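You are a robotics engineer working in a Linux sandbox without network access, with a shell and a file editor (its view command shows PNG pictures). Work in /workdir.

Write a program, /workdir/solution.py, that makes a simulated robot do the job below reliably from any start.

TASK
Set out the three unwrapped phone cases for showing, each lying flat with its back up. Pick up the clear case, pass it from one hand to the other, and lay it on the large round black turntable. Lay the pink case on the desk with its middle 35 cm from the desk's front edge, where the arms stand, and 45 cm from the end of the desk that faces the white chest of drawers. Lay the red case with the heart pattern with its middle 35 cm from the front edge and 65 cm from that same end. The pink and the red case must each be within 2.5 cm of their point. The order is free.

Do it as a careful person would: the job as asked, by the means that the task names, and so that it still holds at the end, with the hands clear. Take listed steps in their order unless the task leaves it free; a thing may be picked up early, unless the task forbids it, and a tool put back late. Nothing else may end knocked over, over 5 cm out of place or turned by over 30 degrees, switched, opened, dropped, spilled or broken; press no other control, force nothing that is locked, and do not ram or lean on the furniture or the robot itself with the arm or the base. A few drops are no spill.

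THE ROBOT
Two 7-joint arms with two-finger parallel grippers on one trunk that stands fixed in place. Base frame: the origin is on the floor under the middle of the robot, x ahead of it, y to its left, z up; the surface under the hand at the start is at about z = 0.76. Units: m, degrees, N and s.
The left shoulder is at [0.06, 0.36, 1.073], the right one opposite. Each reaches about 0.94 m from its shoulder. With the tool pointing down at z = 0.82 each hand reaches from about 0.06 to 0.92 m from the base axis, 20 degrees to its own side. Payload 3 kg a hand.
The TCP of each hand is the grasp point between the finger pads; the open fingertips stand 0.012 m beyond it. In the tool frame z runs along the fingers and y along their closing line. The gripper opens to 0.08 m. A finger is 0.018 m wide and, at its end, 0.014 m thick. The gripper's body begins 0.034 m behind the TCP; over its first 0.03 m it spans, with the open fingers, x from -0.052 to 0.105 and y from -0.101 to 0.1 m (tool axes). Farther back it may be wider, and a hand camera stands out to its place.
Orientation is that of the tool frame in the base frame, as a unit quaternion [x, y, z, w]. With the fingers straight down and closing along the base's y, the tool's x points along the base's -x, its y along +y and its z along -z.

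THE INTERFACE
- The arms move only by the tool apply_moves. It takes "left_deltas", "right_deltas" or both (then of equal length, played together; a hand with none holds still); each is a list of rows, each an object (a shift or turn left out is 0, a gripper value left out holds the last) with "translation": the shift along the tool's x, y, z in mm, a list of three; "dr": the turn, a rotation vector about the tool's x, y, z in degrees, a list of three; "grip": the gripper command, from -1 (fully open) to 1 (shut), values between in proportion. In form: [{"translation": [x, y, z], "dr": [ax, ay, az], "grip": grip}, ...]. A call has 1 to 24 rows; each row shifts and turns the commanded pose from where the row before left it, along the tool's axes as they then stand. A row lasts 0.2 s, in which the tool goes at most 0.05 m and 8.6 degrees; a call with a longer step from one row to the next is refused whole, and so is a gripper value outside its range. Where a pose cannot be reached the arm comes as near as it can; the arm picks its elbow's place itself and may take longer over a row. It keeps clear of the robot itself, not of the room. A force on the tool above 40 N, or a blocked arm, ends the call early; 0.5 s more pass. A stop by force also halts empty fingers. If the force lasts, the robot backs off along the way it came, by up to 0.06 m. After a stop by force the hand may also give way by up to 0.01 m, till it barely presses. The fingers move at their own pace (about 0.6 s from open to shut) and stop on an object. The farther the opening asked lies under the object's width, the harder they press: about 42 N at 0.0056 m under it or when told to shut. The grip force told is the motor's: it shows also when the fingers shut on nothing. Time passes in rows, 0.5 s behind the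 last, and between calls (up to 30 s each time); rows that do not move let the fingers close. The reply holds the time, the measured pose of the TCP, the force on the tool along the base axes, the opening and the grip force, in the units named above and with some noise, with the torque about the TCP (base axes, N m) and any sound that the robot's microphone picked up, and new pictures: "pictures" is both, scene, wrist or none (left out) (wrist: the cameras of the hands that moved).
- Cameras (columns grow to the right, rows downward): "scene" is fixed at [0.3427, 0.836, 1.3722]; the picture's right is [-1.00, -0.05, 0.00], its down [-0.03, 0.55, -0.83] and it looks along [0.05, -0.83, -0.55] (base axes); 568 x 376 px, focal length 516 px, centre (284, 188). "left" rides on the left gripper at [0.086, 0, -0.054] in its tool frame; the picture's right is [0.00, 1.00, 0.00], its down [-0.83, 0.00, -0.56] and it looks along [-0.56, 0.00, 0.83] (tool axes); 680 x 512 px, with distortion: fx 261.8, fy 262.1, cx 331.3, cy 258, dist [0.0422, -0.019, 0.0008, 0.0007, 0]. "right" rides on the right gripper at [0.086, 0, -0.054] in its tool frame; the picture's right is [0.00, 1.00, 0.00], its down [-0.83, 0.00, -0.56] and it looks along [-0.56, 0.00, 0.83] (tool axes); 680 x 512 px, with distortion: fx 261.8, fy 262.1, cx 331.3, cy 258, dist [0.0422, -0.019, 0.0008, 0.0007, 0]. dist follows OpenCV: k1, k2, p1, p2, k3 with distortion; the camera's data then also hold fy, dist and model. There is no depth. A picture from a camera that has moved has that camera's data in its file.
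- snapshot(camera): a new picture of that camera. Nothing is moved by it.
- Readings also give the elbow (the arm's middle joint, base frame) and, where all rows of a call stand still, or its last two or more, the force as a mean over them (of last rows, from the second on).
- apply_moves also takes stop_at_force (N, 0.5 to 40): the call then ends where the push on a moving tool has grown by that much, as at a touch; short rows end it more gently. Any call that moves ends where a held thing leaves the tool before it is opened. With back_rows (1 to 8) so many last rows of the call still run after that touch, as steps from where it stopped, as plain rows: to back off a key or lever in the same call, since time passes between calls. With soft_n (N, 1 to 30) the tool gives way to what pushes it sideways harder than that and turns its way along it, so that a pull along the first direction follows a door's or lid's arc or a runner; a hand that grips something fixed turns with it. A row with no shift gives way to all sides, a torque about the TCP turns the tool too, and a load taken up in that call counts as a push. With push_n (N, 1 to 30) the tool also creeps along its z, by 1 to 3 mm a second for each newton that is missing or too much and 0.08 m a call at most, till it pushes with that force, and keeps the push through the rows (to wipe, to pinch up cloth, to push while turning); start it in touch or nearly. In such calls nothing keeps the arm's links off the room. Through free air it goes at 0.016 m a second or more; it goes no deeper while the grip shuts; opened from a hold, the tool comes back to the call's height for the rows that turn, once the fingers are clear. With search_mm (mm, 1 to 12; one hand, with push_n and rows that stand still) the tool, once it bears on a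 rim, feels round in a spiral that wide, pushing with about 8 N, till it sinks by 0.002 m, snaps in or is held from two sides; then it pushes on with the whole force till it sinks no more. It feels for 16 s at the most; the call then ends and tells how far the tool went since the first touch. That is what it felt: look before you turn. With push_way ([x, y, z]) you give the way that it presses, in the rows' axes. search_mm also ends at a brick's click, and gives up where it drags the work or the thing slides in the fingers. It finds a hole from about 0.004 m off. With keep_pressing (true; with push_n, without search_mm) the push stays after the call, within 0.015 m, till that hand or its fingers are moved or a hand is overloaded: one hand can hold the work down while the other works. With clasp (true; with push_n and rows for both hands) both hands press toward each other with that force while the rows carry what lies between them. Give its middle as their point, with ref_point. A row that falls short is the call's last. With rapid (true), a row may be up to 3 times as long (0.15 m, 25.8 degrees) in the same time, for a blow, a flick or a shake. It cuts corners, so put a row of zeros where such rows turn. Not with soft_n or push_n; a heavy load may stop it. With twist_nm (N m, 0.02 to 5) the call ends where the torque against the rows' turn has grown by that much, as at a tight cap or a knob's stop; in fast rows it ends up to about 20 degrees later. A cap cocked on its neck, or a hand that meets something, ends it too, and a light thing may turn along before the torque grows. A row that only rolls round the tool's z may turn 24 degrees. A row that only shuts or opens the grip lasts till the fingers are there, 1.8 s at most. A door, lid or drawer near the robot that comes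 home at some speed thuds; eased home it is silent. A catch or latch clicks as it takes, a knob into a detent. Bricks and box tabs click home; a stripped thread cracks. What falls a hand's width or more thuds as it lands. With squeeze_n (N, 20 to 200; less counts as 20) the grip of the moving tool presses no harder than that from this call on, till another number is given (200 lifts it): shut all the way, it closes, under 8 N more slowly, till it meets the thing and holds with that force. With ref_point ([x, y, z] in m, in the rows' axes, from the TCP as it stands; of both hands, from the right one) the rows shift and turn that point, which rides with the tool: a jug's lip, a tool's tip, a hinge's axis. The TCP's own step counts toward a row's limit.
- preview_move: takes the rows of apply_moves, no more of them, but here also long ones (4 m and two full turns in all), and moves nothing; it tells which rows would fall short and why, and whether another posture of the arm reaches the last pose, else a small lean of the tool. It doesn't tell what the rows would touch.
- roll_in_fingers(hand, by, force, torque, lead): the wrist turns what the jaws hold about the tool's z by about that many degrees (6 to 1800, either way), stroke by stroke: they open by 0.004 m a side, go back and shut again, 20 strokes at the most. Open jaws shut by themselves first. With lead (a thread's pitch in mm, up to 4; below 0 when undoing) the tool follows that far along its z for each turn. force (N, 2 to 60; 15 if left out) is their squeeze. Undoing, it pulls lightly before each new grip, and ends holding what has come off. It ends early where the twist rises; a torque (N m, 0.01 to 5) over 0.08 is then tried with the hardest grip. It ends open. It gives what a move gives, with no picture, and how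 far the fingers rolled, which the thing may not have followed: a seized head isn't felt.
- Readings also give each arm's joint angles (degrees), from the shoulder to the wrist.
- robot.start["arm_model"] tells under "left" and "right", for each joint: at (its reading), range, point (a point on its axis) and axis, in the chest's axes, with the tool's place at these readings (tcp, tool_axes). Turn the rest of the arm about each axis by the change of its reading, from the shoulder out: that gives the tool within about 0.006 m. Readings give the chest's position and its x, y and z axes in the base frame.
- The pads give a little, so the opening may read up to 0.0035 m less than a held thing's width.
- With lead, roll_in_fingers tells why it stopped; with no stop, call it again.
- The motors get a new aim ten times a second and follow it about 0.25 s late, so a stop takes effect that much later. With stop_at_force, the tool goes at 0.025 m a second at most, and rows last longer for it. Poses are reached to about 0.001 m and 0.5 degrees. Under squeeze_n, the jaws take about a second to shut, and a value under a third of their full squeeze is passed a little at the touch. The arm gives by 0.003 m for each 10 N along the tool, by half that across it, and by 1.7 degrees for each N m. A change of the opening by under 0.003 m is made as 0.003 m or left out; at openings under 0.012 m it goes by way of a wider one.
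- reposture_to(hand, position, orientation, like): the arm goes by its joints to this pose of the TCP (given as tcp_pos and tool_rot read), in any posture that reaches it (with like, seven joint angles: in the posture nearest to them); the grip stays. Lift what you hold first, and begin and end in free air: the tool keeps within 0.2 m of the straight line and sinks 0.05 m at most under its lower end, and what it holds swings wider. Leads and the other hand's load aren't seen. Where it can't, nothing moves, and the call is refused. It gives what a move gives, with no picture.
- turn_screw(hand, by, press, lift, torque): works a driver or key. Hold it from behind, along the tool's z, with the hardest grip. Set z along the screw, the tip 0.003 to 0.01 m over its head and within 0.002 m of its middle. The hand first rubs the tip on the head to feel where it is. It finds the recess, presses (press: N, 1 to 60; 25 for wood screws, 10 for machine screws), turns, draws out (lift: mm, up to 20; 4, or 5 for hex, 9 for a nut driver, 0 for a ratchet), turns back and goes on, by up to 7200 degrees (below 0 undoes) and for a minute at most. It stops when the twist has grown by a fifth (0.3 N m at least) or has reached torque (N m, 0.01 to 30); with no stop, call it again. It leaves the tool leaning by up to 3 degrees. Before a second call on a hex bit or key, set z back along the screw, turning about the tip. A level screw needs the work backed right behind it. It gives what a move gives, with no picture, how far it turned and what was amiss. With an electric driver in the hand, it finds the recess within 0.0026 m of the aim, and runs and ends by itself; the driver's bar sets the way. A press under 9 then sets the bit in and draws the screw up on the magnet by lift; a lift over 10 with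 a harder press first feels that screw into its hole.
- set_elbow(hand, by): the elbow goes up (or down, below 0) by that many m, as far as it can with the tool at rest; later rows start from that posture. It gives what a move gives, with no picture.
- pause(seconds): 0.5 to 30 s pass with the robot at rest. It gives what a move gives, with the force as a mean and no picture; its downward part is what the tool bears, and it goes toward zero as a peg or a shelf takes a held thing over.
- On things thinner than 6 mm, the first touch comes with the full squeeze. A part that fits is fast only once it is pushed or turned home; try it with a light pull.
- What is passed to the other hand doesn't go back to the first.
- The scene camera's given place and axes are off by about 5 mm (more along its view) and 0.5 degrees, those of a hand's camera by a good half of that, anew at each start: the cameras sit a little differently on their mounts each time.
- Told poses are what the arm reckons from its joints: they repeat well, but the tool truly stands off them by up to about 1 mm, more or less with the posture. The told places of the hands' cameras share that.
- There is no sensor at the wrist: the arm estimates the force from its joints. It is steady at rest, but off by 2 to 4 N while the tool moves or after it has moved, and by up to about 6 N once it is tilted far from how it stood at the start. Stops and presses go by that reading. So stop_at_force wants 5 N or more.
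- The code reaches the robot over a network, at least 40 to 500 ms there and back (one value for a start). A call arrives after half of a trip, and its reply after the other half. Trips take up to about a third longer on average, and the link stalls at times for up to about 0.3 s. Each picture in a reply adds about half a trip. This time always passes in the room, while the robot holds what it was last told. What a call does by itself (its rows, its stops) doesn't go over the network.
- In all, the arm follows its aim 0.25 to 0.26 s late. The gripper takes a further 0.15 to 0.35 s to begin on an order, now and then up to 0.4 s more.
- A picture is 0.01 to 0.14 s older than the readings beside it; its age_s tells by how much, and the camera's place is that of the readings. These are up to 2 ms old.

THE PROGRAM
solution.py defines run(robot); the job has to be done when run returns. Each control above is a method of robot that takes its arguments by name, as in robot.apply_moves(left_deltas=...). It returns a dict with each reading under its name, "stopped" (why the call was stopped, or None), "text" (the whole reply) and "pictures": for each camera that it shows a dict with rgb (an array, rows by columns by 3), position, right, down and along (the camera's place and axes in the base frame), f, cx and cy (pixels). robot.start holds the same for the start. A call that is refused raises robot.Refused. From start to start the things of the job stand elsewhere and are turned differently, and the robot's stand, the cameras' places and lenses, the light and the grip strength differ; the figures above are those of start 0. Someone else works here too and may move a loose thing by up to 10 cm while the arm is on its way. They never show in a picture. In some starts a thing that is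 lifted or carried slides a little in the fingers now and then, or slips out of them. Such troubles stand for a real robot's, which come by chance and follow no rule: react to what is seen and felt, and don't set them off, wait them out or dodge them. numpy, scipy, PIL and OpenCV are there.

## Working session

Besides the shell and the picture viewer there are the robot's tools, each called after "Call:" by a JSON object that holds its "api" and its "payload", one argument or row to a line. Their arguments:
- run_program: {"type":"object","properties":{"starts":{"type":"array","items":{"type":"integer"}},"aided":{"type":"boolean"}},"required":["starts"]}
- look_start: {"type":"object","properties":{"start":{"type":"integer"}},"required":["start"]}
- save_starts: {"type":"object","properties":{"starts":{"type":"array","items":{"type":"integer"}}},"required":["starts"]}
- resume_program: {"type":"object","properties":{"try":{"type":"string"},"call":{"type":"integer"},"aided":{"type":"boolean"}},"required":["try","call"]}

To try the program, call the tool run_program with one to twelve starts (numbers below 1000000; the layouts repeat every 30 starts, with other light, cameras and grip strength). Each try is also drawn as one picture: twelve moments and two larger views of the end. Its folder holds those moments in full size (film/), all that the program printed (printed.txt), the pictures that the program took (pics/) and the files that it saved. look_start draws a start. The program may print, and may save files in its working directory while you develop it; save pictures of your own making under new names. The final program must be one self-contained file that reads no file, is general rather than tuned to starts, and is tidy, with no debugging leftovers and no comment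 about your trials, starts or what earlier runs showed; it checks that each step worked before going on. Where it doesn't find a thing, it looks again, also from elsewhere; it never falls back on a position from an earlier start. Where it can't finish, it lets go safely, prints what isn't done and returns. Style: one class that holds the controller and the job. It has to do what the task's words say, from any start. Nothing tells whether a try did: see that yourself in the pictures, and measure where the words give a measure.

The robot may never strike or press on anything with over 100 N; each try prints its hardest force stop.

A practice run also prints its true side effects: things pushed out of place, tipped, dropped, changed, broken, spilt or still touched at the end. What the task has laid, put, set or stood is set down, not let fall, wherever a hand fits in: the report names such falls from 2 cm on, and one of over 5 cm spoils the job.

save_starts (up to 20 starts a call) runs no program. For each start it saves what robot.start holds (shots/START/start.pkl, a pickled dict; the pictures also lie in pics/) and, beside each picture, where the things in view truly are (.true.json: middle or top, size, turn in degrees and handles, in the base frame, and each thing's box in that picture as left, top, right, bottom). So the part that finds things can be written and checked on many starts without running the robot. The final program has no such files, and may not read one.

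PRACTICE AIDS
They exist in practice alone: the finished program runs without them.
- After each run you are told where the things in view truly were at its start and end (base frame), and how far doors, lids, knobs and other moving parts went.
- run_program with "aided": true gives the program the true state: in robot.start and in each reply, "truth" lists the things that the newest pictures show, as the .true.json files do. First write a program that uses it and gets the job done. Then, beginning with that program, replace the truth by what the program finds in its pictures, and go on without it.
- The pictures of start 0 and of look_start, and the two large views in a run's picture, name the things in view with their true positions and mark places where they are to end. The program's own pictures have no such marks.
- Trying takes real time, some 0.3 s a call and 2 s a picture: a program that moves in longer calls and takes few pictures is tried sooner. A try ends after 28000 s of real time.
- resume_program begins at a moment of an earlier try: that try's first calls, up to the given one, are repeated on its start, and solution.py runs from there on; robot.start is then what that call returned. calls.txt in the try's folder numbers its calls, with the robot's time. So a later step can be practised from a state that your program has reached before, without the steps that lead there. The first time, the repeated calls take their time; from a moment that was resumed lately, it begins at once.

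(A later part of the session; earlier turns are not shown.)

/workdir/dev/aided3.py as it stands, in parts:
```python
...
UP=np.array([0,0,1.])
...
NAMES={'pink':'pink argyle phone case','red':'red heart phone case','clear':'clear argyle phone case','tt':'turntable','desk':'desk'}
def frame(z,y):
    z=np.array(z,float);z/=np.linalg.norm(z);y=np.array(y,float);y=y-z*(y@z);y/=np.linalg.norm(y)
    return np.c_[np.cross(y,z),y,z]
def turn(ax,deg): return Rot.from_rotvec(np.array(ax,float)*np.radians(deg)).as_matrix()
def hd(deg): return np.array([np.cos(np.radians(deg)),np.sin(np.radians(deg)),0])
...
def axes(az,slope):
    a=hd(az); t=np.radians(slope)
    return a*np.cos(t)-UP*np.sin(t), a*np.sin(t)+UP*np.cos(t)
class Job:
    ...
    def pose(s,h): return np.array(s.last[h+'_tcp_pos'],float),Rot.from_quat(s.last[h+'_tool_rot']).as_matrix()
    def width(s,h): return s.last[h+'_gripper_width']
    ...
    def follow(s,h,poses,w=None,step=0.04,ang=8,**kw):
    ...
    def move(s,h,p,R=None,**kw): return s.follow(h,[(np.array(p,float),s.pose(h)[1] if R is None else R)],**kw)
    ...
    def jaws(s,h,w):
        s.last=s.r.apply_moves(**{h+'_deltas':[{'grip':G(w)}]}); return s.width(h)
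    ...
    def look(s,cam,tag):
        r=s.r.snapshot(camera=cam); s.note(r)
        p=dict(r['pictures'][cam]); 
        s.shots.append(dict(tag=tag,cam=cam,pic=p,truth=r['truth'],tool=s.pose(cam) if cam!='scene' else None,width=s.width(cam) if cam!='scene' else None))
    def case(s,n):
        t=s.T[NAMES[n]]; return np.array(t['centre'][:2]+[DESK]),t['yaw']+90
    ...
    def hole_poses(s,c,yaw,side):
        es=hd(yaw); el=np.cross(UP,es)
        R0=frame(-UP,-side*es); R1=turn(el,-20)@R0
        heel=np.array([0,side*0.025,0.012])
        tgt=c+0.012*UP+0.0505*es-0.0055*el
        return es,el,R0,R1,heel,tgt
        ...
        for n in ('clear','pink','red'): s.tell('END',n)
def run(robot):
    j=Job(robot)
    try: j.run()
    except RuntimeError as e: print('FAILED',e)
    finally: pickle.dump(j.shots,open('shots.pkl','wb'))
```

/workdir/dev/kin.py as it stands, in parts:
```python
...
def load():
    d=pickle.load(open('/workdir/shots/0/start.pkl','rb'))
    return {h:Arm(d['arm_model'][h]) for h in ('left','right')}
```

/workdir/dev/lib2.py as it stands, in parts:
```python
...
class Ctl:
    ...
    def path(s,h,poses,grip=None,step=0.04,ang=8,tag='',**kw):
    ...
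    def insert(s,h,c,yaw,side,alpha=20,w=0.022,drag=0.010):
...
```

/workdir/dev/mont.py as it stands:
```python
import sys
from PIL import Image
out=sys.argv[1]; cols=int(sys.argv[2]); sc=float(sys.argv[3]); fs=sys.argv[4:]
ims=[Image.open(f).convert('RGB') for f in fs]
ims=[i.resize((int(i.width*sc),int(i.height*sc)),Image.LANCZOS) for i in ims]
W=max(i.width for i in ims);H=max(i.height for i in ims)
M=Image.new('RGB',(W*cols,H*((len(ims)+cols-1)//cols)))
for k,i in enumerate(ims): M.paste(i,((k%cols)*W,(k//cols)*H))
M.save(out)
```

View /workdir/runs/017_start22/film.png

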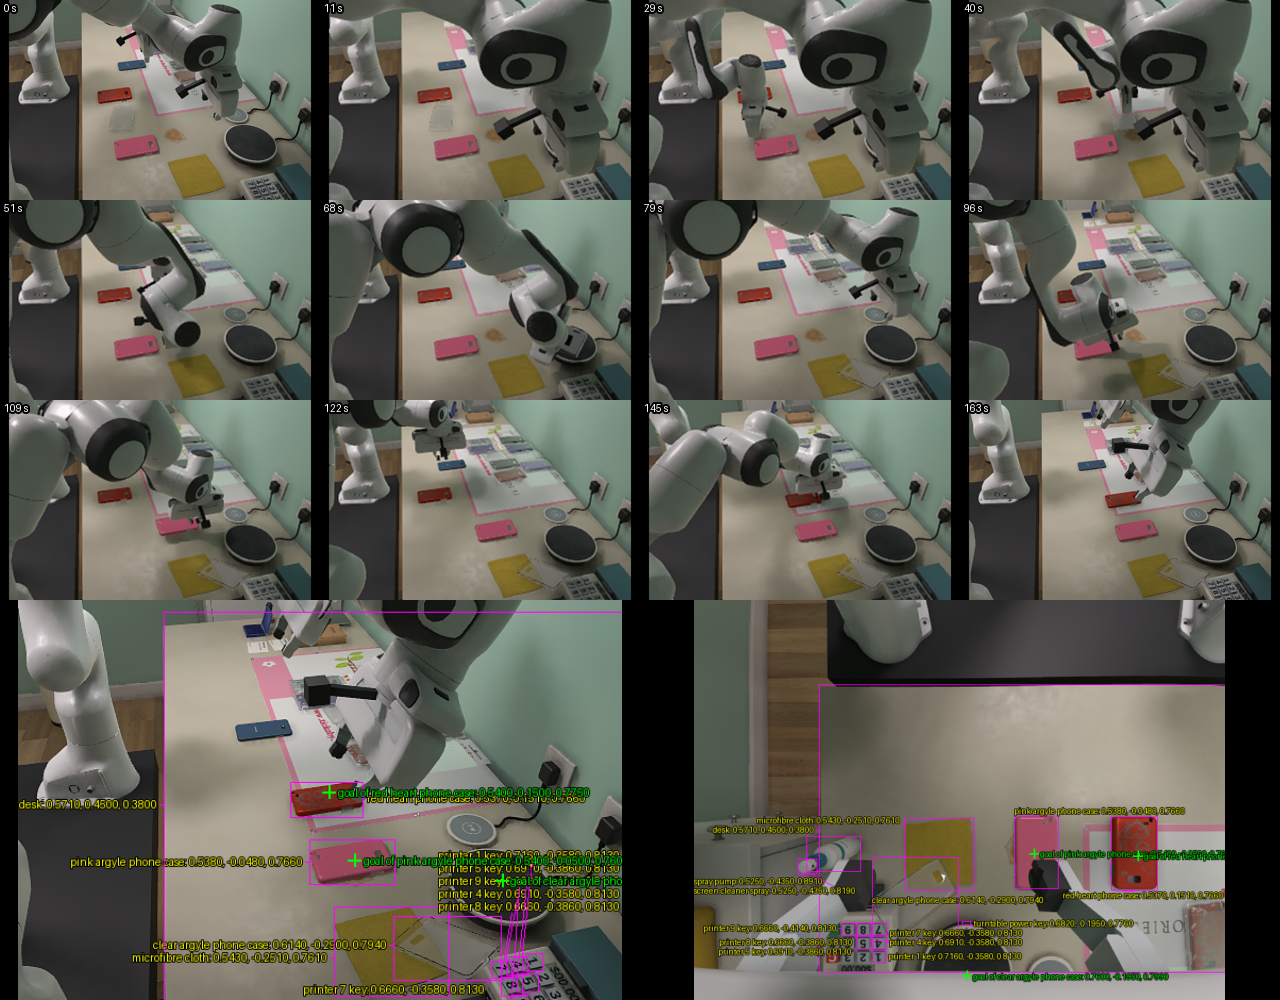

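```bash
cd /workdir && sed -n 30,50p runs/017_start22/calls.txt | tr '\n' ';'; cat > dev/x2.py <<'E'
def run(robot):
    s=Job(robot); h='right'
    def T(tag):
        s.look(h,tag); t=s.T[NAMES['clear']]; s.look('left',tag)
        print(tag,round(s.last['clock'],1),t['centre'],t['yaw']+90,'tilt',t['tilt'],'w',s.width(h),s.last['stopped'])
    T('over')
    gs,gl=0.005,0.037
    tt=np.array(s.T['turntable']['top'])
    az=42; th=27; off=0.010
    a=hd(az); es,en=axes(az,th); el=np.cross(en,es)
    far=tt+(0.0745-off)*a+0.004*UP
    p=far-(0.149-gs)*es+0.006*en+gl*el
    R=frame(es,en)
    s.move('right',p,R,step=0.008); T('down')
    s.jaws('right',0.04); T('40'); s.jaws('right',0.08); T('80')
    heel=np.array([0,-0.054,0.012]); pad=np.array([0,-0.04,-gs])
    R2=frame(*axes(az,45))
    rim=far-0.149*np.cos(np.radians(8))*a+gl*el
    p2=rim-R2@pad; p2[2]=tt[2]+0.002-(R2@heel)[2]
    s.move('right',p2,R2,step=0.004,ang=3); T('low')
    s.move('right',p2-0.014*a,R2,step=0.003); T('low2')
    s.follow('right',[(p2-0.016*a-0.016*UP,R2),(p2-0.04*a-0.016*UP,R2)],step=0.003,stop_at_force=8); T('low3')
E
cat > dev/mk.sh <<'E'
mk(){ python3 - "$1" "$2" "${3:-dev/aided3.py}" <<'F'
import sys
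a=open(sys.argv[3]).read(); a=a[:a.index('def run(robot):')]
open('/workdir/solution.py','w').write(a+open(sys.argv[1]).read().replace('MODE',sys.argv[2]))
F
}
E
. dev/mk.sh; mk dev/x2.py ""
```

```text
30 48.8 s apply_moves;31 50.6 s apply_moves;32 52.3 s apply_moves;33 53.9 s apply_moves;34 55.0 s apply_moves;35 55.2 s snapshot;36 56.7 s apply_moves;37 59.0 s reposture_to;38 59.2 s snapshot;39 62.1 s apply_moves;40 62.3 s snapshot;41 63.5 s apply_moves;42 64.9 s apply_moves;43 66.2 s apply_moves;44 68.4 s apply_moves;45 70.2 s apply_moves;46 73.8 s apply_moves;47 75.1 s apply_moves;48 76.2 s apply_moves;49 79.2 s reposture_to;50 79.4 s snapshot;
```

Call:
{"api": "resume_program", "payload": {
  "try": "017_start22",
  "call": 39,
  "aided": true
}}

```text
start 22: the program ran to its end; ended at 78 s after 20 calls; force stops 0; side effects: case clear is still touched; picture: runs/018_start22/film.png
truly, at the start (base frame, m): clear argyle phone case middle [0.347, 0.07, 0.766], turned 167.0 degrees; turntable top [0.76, -0.195, 0.799], turned -90.0 degrees; pink argyle phone case middle [0.377, -0.095, 0.766], turned -90.0 degrees; right side of the desk top [0.59, -0.05, 0.76], turned -90.0 degrees; red heart phone case middle [0.334, 0.233, 0.766], turned -90.0 degrees; desk middle [0.571, 0.45, 0.38], turned -90.0 degrees; turntable power key middle [0.682, -0.195, 0.776], slid to -0.0 (shut 0.0, open 0.002); microfibre cloth middle [0.544, -0.252, 0.761], its own corners [[0.468, -0.186, 0.761], [0.479, -0.324, 0.761], [0.616, -0.317, 0.761], [0.605, -0.18, 0.761]], 100% lying open; turntable platter middle [0.76, -0.195, 0.796], turned to -0.0 degrees (shut 0.0, open 360.0); printer 7 key middle [0.666, -0.358, 0.813], slid to -0.0 (shut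 0.0, open 0.002); printer 4 key middle [0.691, -0.358, 0.813], slid to -0.0 (shut 0.0, open 0.002); display turntable middle [0.76, -0.195, 0.775], turned -90.0 degrees; printer 1 key middle [0.716, -0.358, 0.813], slid to -0.0 (shut 0.0, open 0.002); printer 8 key middle [0.666, -0.386, 0.813], slid to -0.0 (shut 0.0, open 0.002); printer 5 key middle [0.691, -0.386, 0.813], slid to -0.0 (shut 0.0, open 0.002); printer 2 key middle [0.716, -0.386, 0.813], slid to -0.0 (shut 0.0, open 0.002)
truly, at the end (base frame, m): clear argyle phone case middle [0.719, -0.221, 0.809], turned -43.0 degrees; turntable top [0.76, -0.195, 0.799], turned -90.0 degrees; pink argyle phone case middle [0.377, -0.095, 0.766], turned -90.0 degrees; right side of the desk top [0.59, -0.05, 0.76], turned -90.0 degrees; red heart phone case middle [0.334, 0.233, 0.766], turned -90.0 degrees; desk middle [0.571, 0.45, 0.38], turned -90.0 degrees; turntable power key middle [0.682, -0.195, 0.776], slid to -0.0 (shut 0.0, open 0.002); turntable platter middle [0.76, -0.195, 0.796], turned to -0.0 degrees (shut 0.0, open 360.0); display turntable middle [0.76, -0.195, 0.775], turned -90.0 degrees; printer 7 key middle [0.666, -0.358, 0.813], slid to -0.0 (shut 0.0, open 0.002); printer 4 key middle [0.691, -0.358, 0.813], slid to -0.0 (shut 0.0, open 0.002); printer 1 key middle [0.716, -0.358, 0.813], slid to -0.0 (shut 0.0, open 0.002); microfibre cloth middle [0.544, -0.252, 0.761], its own corners [[0.468, -0.186, 0.761], [0.479, -0.324, 0.761], [0.616, -0.317, 0.761], [0.605, -0.18, 0.761]], 100% lying open; printer 8 key middle [0.666, -0.386, 0.813], slid to -0.0 (shut 0.0, open 0.002); printer 5 key middle [0.691, -0.386, 0.813], slid to -0.0 (shut 0.0, open 0.002); printer 2 key middle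 [0.716, -0.386, 0.813], slid to -0.0 (shut 0.0, open 0.002)
truly, parts that move: turntable power key slides from 0 (shut) to 2 (open) mm: -0 at the start, -0 to -0 on the way, -0 at the end; turntable platter turns from 0 (shut) to 360 (open) degrees: -0 at the start, -0 to -0 on the way, -0 at the end; printer 7 key slides from 0 (shut) to 2 (open) mm: -0 at the start, -0 to -0 on the way, -0 at the end; printer 4 key slides from 0 (shut) to 2 (open) mm: -0 at the start, -0 to -0 on the way, -0 at the end; printer 1 key slides from 0 (shut) to 2 (open) mm: -0 at the start, -0 to -0 on the way, -0 at the end; printer 8 key slides from 0 (shut) to 2 (open) mm: -0 at the start, -0 to -0 on the way, -0 at the end; printer 5 key slides from 0 (shut) to 2 (open) mm: -0 at the start, -0 to -0 on the way, -0 at the end; printer 2 key slides from 0 (shut) to 2 (open) mm: -0 at the start, -0 to -0 on the way, -0 at the end
over 62.1 [0.759, -0.194, 0.857] 42.0 tilt 28 w 0.011 None
down 63.9 [0.758, -0.194, 0.842] 42.0 tilt 28 w 0.011 None
40 65.9 [0.755, -0.198, 0.835] 39.0 tilt 22 w 0.0401 None
80 68.0 [0.75, -0.202, 0.826] 41.0 tilt 15 w 0.08 None
low 70.9 [0.751, -0.201, 0.817] 42.0 tilt 9 w 0.08 None
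low2 73.3 [0.741, -0.208, 0.817] 44.0 tilt 9 w 0.08 None
low3 77.6 [0.719, -0.221, 0.809] 47.0 tilt 3 w 0.08 None
```

```bash
cd /workdir && python3 - <<'E'
import glob
from PIL import Image
fs=sorted(glob.glob('runs/018_start22/pics/*_right.png'))[-7:]
print(fs)
out=[]
for k in (1,3,4,6):
    im=Image.open(fs[k]).crop((0,130,680,512)); im.save(f'/tmp/r{k}.png'); out.append(f'/tmp/r{k}.png')
import os; os.system('python3 dev/mont.py dev/o.png 2 1.3 '+' '.join(out))
E
```

```text
['runs/018_start22/pics/052_right.png', 'runs/018_start22/pics/055_right.png', 'runs/018_start22/pics/058_right.png', 'runs/018_start22/pics/062_right.png', 'runs/018_start22/pics/065_right.png', 'runs/018_start22/pics/069_right.png', 'runs/018_start22/pics/072_right.png']
```

View /workdir/dev/o.png

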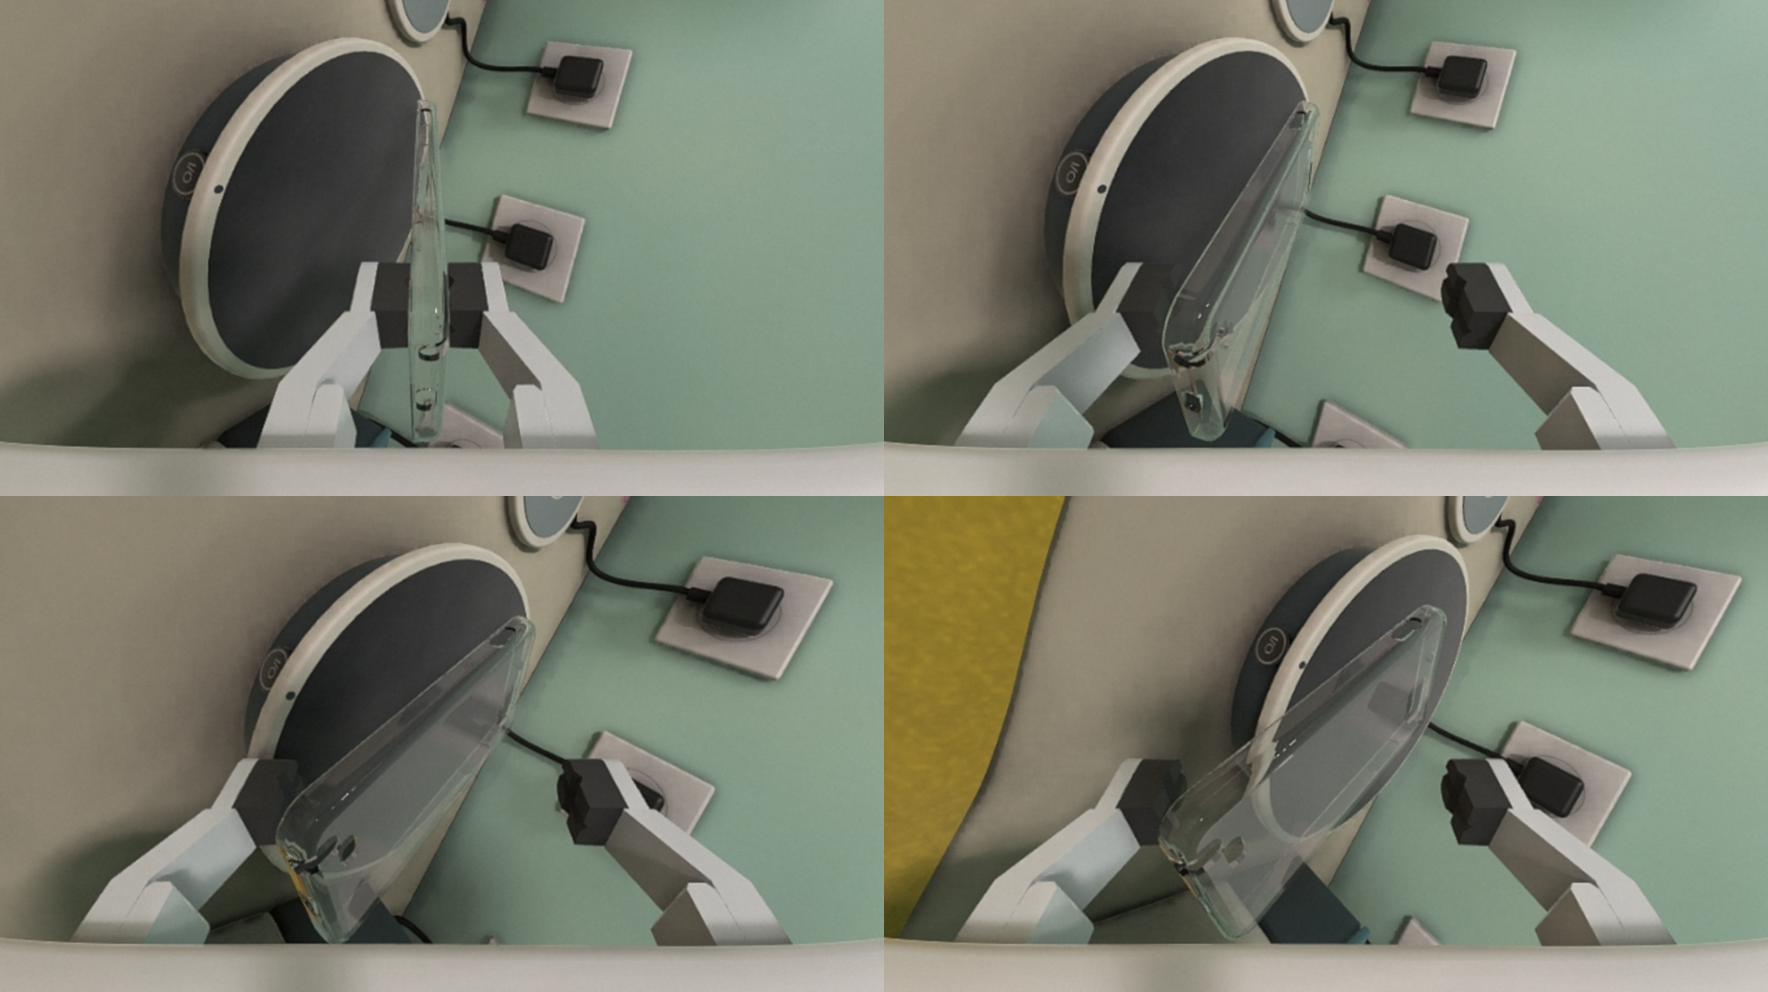

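```bash
cd /workdir && awk '$2>80 && $2<101' runs/017_start18/calls.txt | tr '\n' ';'; grep plan runs/017_start18/log.txt; cat > dev/x3.py <<'E'
def run(robot):
    s=Job(robot); h='right'; n='pink'; side=1
    def T(tag):
        s.look(h,tag); t=s.T[NAMES[n]]; p,R=s.pose(h)
        print(tag,t['centre'],t['yaw']+90,'tilt',t['tilt'],'heel',((p+R@heel-tgt)*1000).round(1),s.last[h+'_ft_force'],s.width(h))
    c,yaw=s.case(n)
    es,el,R0,R1,heel,tgt=s.hole_poses(c,yaw,side)
    T('near')
    s.move(h,tgt+0.003*UP-R1@heel,R1)
    s.move(h,tgt-0.007*UP-R1@heel,R1,step=0.0015,stop_at_force=5); T('wedge')
    p,R=s.pose(h); H=p+R@heel; depth=tgt[2]-H[2]
    H=H+0.0007*UP
    poses=[(H-R1@heel,R1),(H-0.01*es-R1@heel,R1)]
    s.follow(h,poses,step=0.003,ang=4.1); T('drag')
    for k in range(1,6):
        Rk=turn(el,-20*(1-k/5))@R0
        s.follow(h,[(H-(0.01+0.0004*k)*es-Rk@heel,Rk)],step=0.003,ang=4.5); T('up%d'%k)
E
. dev/mk.sh; mk dev/x3.py ""
```

```text
62 81.3 s reposture_to;63 83.5 s reposture_to;64 83.6 s preview_move;65 85.1 s apply_moves;66 85.2 s snapshot;67 86.4 s apply_moves;68 88.2 s apply_moves;69 89.5 s apply_moves;70 89.6 s snapshot;71 90.4 s apply_moves;72 92.4 s apply_moves;73 95.0 s apply_moves;74 96.2 s apply_moves;75 97.2 s apply_moves;76 98.4 s apply_moves;77 99.6 s apply_moves;78 99.7 s snapshot;79 100.8 s apply_moves;[12] plan clear left -1 45 [32, 3, 4, 134, 0, 43, -90]
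[22] plan clear left -1 45 [29, 10, 4, 125, -1, 46, -93]
[84] plan pink right 1 45 [16, 1, 15, 137, 0, 42, -59]
[102] plan pink right 1 45 [2, 0, 30, 138, 0, 42, -57]
[132] plan red left -1 45 [8, -6, 5, 145, 1, 41, -78]
[150] plan red left -1 45 [12, -7, 1, 146, 0, 41, -77]
```

Call:
{"api": "resume_program", "payload": {
  "try": "017_start18",
  "call": 70,
  "aided": true
}}

```text
start 18: the program ran to its end; ended at 100 s after 16 calls; force stops 0; side effects: case pink is still touched; picture: runs/019_start18/film.png
truly, at the start (base frame, m): clear argyle phone case middle [0.431, 0.09, 0.766], turned -126.0 degrees; turntable top [0.81, -0.195, 0.799], turned -90.0 degrees; pink argyle phone case middle [0.431, -0.099, 0.766], turned -90.0 degrees; right side of the desk top [0.64, -0.05, 0.76], turned -90.0 degrees; red heart phone case middle [0.451, 0.267, 0.766], turned -90.0 degrees; desk middle [0.621, 0.45, 0.38], turned -90.0 degrees; spray pump middle [0.575, -0.435, 0.891], slid to -0.0 (shut 0.0, open 0.006); printer 7 key middle [0.716, -0.358, 0.813], slid to -0.0 (shut 0.0, open 0.002); turntable power key middle [0.732, -0.195, 0.776], slid to -0.0 (shut 0.0, open 0.002); printer 4 key middle [0.741, -0.358, 0.813], slid to -0.0 (shut 0.0, open 0.002); microfibre cloth middle [0.594, -0.252, 0.761], its own corners [[0.518, -0.186, 0.761], [0.529, -0.324, 0.761], [0.666, -0.317, 0.761], [0.655, -0.18, 0.761]], 100% lying open; printer 8 key middle [0.716, -0.386, 0.813], slid to -0.0 (shut 0.0, open 0.002); printer 1 key middle [0.766, -0.358, 0.813], slid to -0.0 (shut 0.0, open 0.002); printer 5 key middle [0.741, -0.386, 0.813], slid to -0.0 (shut 0.0, open 0.002); turntable platter middle [0.81, -0.195, 0.796],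 turned to -0.0 degrees (shut 0.0, open 360.0); printer 9 key middle [0.716, -0.414, 0.813], slid to -0.0 (shut 0.0, open 0.002)
truly, at the end (base frame, m): clear argyle phone case middle [0.806, -0.197, 0.805], turned -50.0 degrees; turntable top [0.81, -0.195, 0.799], turned -90.0 degrees; pink argyle phone case middle [0.423, -0.099, 0.766], turned -90.0 degrees; right side of the desk top [0.64, -0.05, 0.76], turned -90.0 degrees; red heart phone case middle [0.451, 0.267, 0.766], turned -90.0 degrees; desk middle [0.621, 0.45, 0.38], turned -90.0 degrees; microfibre cloth middle [0.594, -0.252, 0.761], its own corners [[0.518, -0.186, 0.761], [0.529, -0.324, 0.761], [0.666, -0.317, 0.761], [0.655, -0.18, 0.761]], 100% lying open; turntable power key middle [0.732, -0.195, 0.776], slid to -0.0 (shut 0.0, open 0.002); display turntable middle [0.81, -0.195, 0.775], turned -90.0 degrees; turntable platter middle [0.81, -0.195, 0.796], turned to -0.0 degrees (shut 0.0, open 360.0); phone middle [0.5, 0.524, 0.765], turned -90.0 degrees; printer 7 key middle [0.716, -0.358, 0.813], slid to -0.0 (shut 0.0, open 0.002); printer 4 key middle [0.741, -0.358, 0.813], slid to -0.0 (shut 0.0, open 0.002); printer 8 key middle [0.716, -0.386, 0.813], slid to -0.0 (shut 0.0, open 0.002); wireless charging pad middle [0.85, -0.02, 0.764], turned -90.0 degrees; printer 1 key middle [0.766, -0.358, 0.813], slid to -0.0 (shut 0.0, open 0.002)
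truly, parts that move: spray pump slides from 0 (shut) to 6 (open) mm: -0 at the start, -0 to -0 on the way, -0 at the end; printer 7 key slides from 0 (shut) to 2 (open) mm: -0 at the start, -0 to -0 on the way, -0 at the end; turntable power key slides from 0 (shut) to 2 (open) mm: -0 at the start, -0 to -0 on the way, -0 at the end; printer 4 key slides from 0 (shut) to 2 (open) mm: -0 at the start, -0 to -0 on the way, -0 at the end; printer 8 key slides from 0 (shut) to 2 (open) mm: -0 at the start, -0 to -0 on the way, -0 at the end; printer 1 key slides from 0 (shut) to 2 (open) mm: -0 at the start, -0 to -0 on the way, -0 at the end; printer 5 key slides from 0 (shut) to 2 (open) mm: -0 at the start, -0 to -0 on the way, -0 at the end; turntable platter turns from 0 (shut) to 360 (open) degrees: -0 at the start, -0 to -0 on the way, -0 at the end
near [0.431, -0.099, 0.766] 0.0 tilt 0 heel [-0.3  0.5 12.3] [-1.9, 2.3, 0.3] 0.0216
wedge [0.431, -0.099, 0.766] 0.0 tilt 0 heel [-0.1  0.5 -3.3] [-2.0, 2.0, 1.0] 0.0216
drag [0.425, -0.099, 0.766] 0.0 tilt 0 heel [-9.9  0.  -2.9] [-1.6, 1.5, -0.5] 0.0216
up1 [0.423, -0.099, 0.766] 0.0 tilt 0 heel [-10.9   0.6  -2.7] [-2.3, 1.5, 1.1] 0.0216
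up2 [0.424, -0.099, 0.766] 0.0 tilt 0 heel [-10.7   0.6  -2.2] [-1.6, 1.0, 1.5] 0.0216
up3 [0.423, -0.1, 0.766] 0.0 tilt 0 heel [-11.2   0.   -2.3] [-1.9, 3.0, 5.9] 0.0216
up4 [0.424, -0.099, 0.766] 0.0 tilt 0 heel [-11.4   0.8  -1.2] [-4.2, 0.0, 7.5] 0.0216
up5 [0.423, -0.099, 0.766] 0.0 tilt 0 heel [-11.9   1.2  -0.5] [-0.7, 2.0, 9.9] 0.0212
```

```bash
cd /workdir && python3 - <<'E'
import glob
from PIL import Image
fs=sorted(glob.glob('runs/019_start18/pics/*_right.png'))[-8:]
out=[]
for k in (0,1,2,3,4,5,6,7):
    im=Image.open(fs[k]).crop((290,290,430,420)); im.save(f'/tmp/r{k}.png'); out.append(f'/tmp/r{k}.png')
import os; os.system('python3 dev/mont.py dev/o.png 4 3.2 '+' '.join(out))
E
```

```text
(no output)
```

View /workdir/dev/o.png

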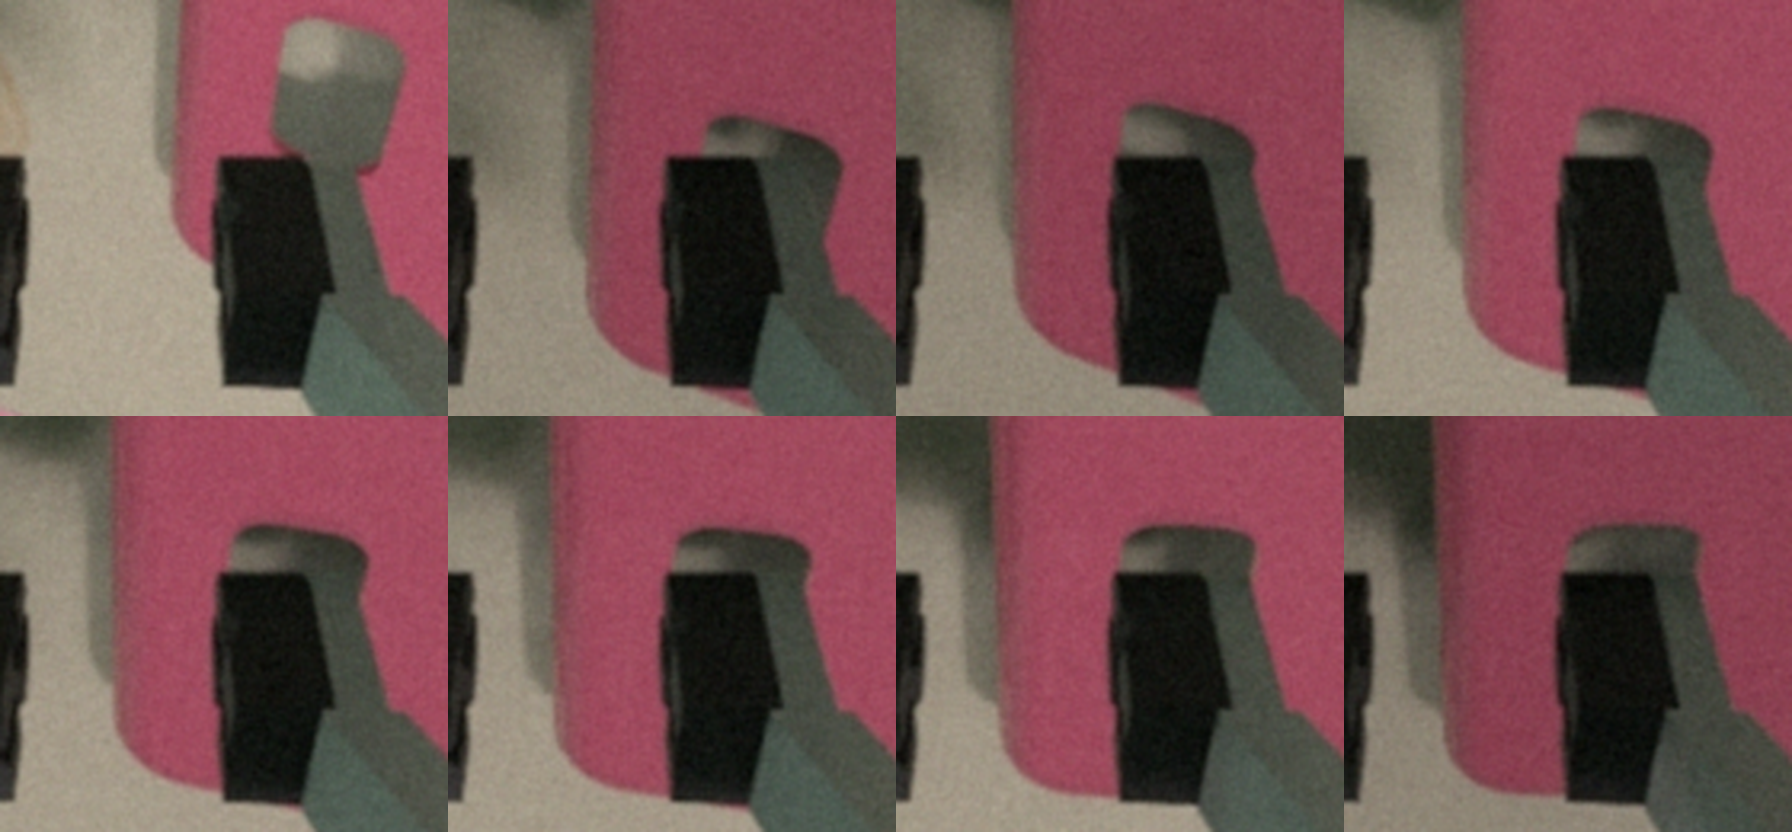

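```bash
cd /workdir && cat > dev/data.py <<'E'
import pickle,glob,numpy as np,cv2
NAMES={'pink':'pink argyle phone case','red':'red heart phone case','clear':'clear argyle phone case','tt':'turntable','desk':'desk'}
UP=np.array([0,0,1.])
def hd(deg): return np.array([np.cos(np.radians(deg)),np.sin(np.radians(deg)),0])
def runs(pat=('013','014','017')):
    return sorted(f[:-10] for p in pat for f in glob.glob(f'/workdir/runs/{p}_start*/shots.pkl'))
def shots(r): return pickle.load(open(r+'/shots.pkl','rb'))
def truth(x,n):
    for t in x['truth']:
        if t['name']==NAMES[n]: return t
def project(pic,P,off=np.zeros(3)):
    d=P-(np.array(pic['position'])+off)
    z=d@np.array(pic['along']); x=d@np.array(pic['right'])/z; y=d@np.array(pic['down'])/z
    k1,k2,p1,p2,k3=pic['dist']; r=x*x+y*y; g=1+r*(k1+r*(k2+r*k3))
    return np.stack([pic['cx']+pic['f']*(x*g+2*p1*x*y+p2*(r+2*x*x)),pic['cy']+pic['fy']*(y*g+p1*(r+2*y*y)+2*p2*x*y)],-1)
def rect(pic,c,yaw,z,hs=0.1,hl=0.065,res=0.00025,off=np.zeros(3)):
    es=hd(yaw); el=np.cross(UP,es)
    s=np.arange(-hs,hs+res/2,res); l=np.arange(hl,-hl-res/2,-res)
    P=np.array([c[0],c[1],z])+s[None,:,None]*es+l[:,None,None]*el
    uv=project(pic,P,off).astype(np.float32)
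    return cv2.remap(pic['rgb'],uv[...,0],uv[...,1],cv2.INTER_CUBIC)
E
python3 - <<'E'
import sys; sys.path.insert(0,'dev')
from data import *
from PIL import Image
ims=[]
for r in ['runs/017_start18','runs/017_start12','runs/017_start22']:
    S=shots(r); row=[]
    for n in ('pink','red','clear'):
        x=[x for x in S if x['tag']=='hover '+n][0]; t=truth(x,n)
        im=rect(x['pic'],t['centre'],t['yaw']+90,0.772,0.09,0.06,0.00028)
        H,W=im.shape[:2]; k=1/0.00028
        cv2.rectangle(im,(int(W/2-0.0745*k),int(H/2-0.043*k)),(int(W/2+0.0745*k),int(H/2+0.043*k)),(0,255,0),1)
        cv2.rectangle(im,(int(W/2+0.0445*k),int(H/2-0.0075*k)),(int(W/2+0.0595*k),int(H/2+0.0185*k)),(0,255,255),1)
        row.append(im)
    ims.append(np.hstack(row))
Image.fromarray(np.vstack(ims)).save('dev/o.png')
E
```

```text
(no output)
```

View /workdir/dev/o.png

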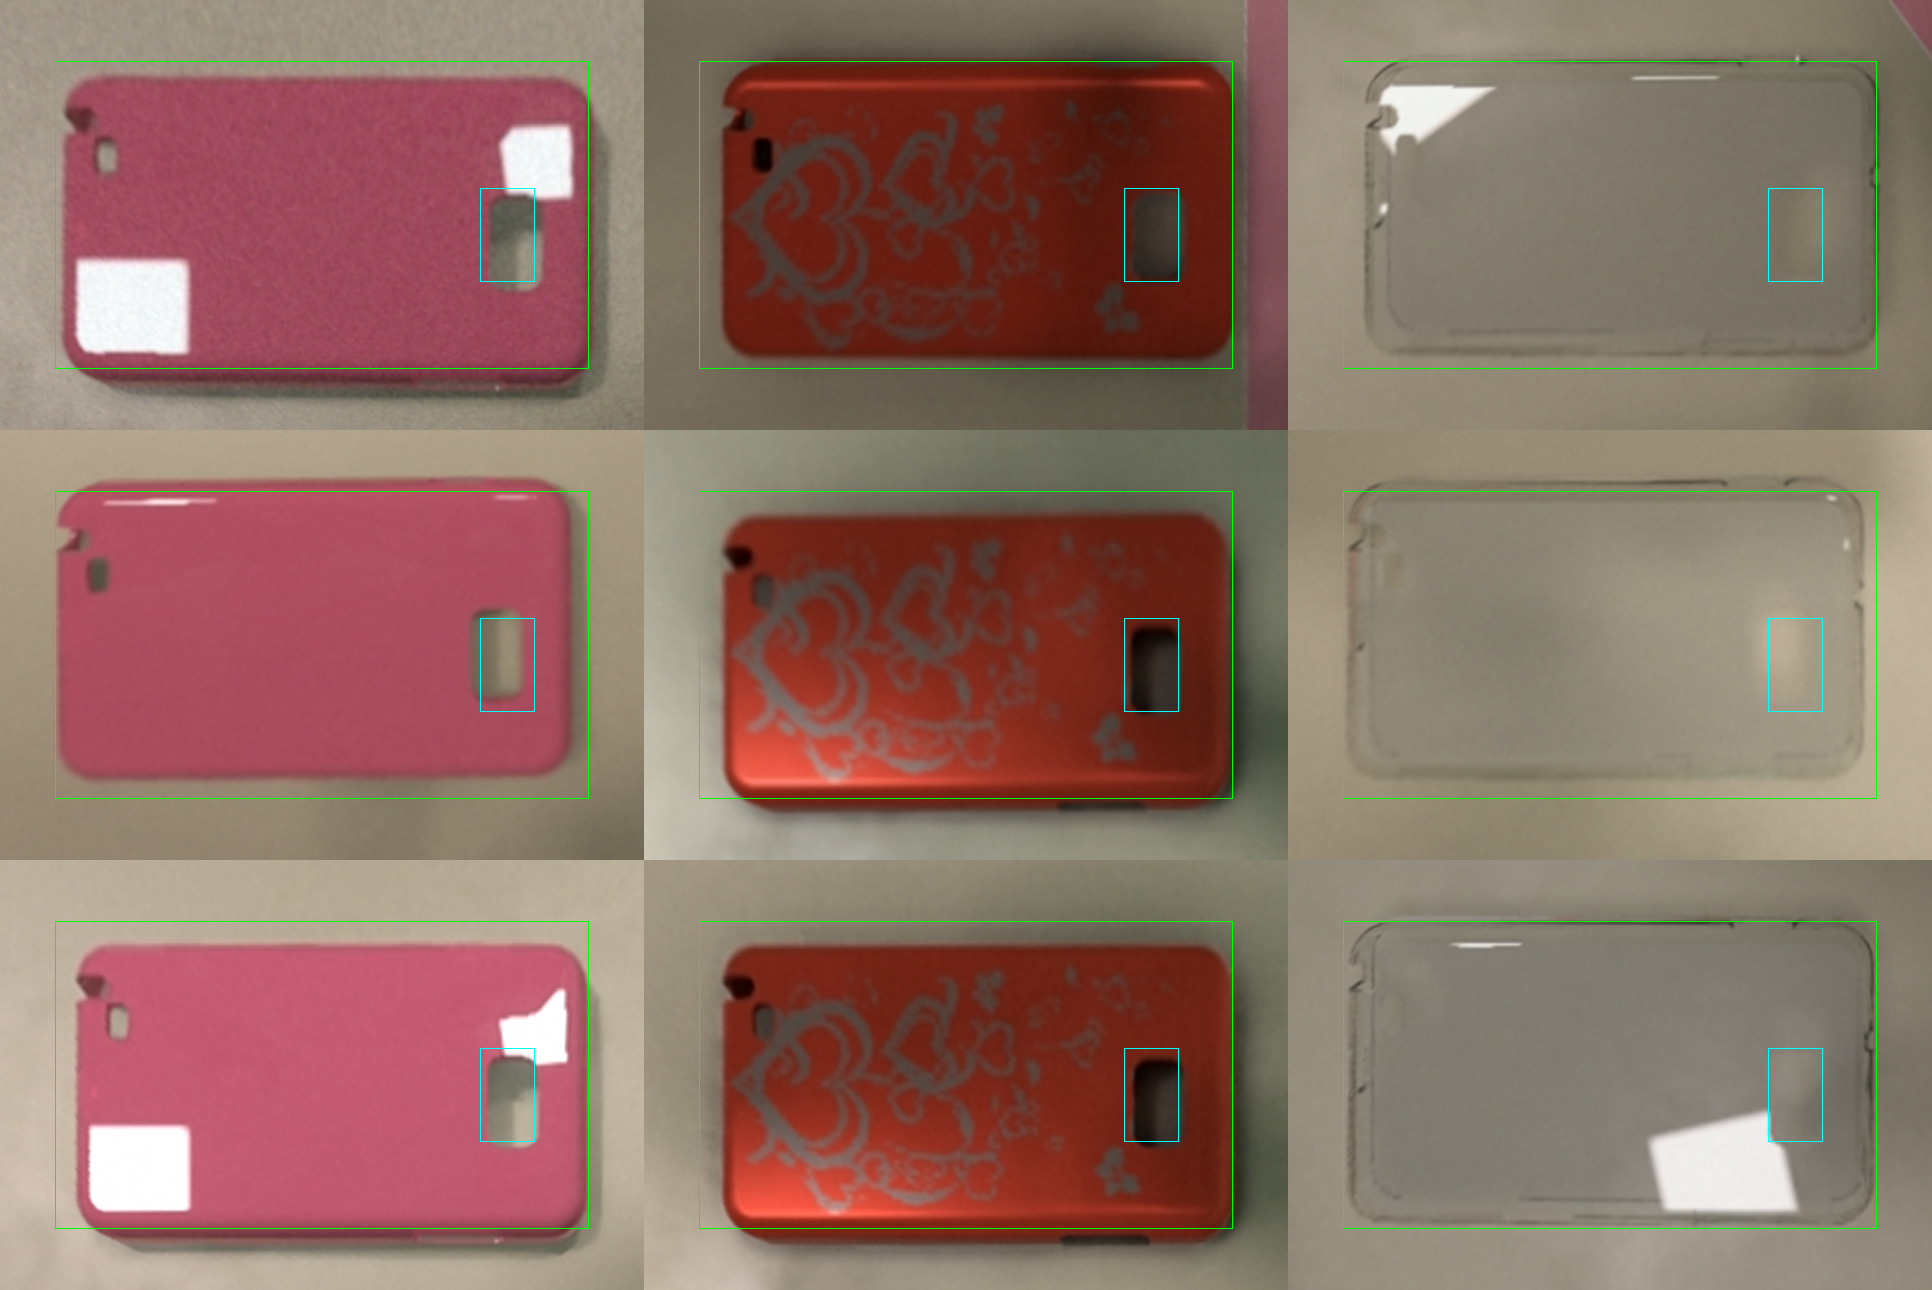

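```bash
cd /workdir && python3 - <<'E'
import sys; sys.path.insert(0,'dev')
from data import *
from PIL import Image
rows=[]
for r,tag,cam in [('runs/017_start18','survey','left'),('runs/017_start12','survey','right'),('runs/017_start22','hover clear','left')]:
    S=shots(r); x=[x for x in S if x['tag']==tag and x['cam']==cam][0]
    p,R=x['tool']; w=x['width']; pic=x['pic']
    print(r,cam,'cam in tool',(R.T@(np.array(pic['position'])-p)).round(4),(R.T@np.array(pic['along'])).round(3),pic['f'],pic['cx'],pic['cy'],w)
    row=[]
    for sg in (-1,1):
        P=np.array([[0.009,sg*w/2,0.012],[-0.009,sg*w/2,0.012],[0.009,sg*(w/2+0.014),0.012],[0.009,sg*w/2,-0.008],[-0.009,sg*w/2,-0.008]])
        uv=project(pic,p+P@R.T); c=uv.mean(0).astype(int)
        k=4; im=cv2.resize(pic['rgb'][c[1]-55:c[1]+55,c[0]-70:c[0]+70],None,fx=k,fy=k,interpolation=cv2.INTER_CUBIC)
        im=(255*(im/255.)**0.6).astype(np.uint8)
        for q in uv: cv2.circle(im,tuple(((q-c+[70,55]+0.5)*k).astype(int)),3,(255,0,0),-1)
        row.append(im)
    rows.append(np.hstack(row))
Image.fromarray(np.vstack(rows)).save('dev/o.png')
E
```

```text
runs/017_start18 left cam in tool [ 0.0852 -0.0008 -0.0549] [-0.564  0.001  0.826] 261.8 331.3 258.0 0.08
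runs/017_start12 right cam in tool [ 0.0859  0.0002 -0.054 ] [-0.562  0.     0.827] 261.8 331.3 258.0 0.0801
runs/017_start22 left cam in tool [ 0.0872 -0.0008 -0.0543] [-0.561  0.001  0.828] 261.8 331.3 258.0 0.0218
```

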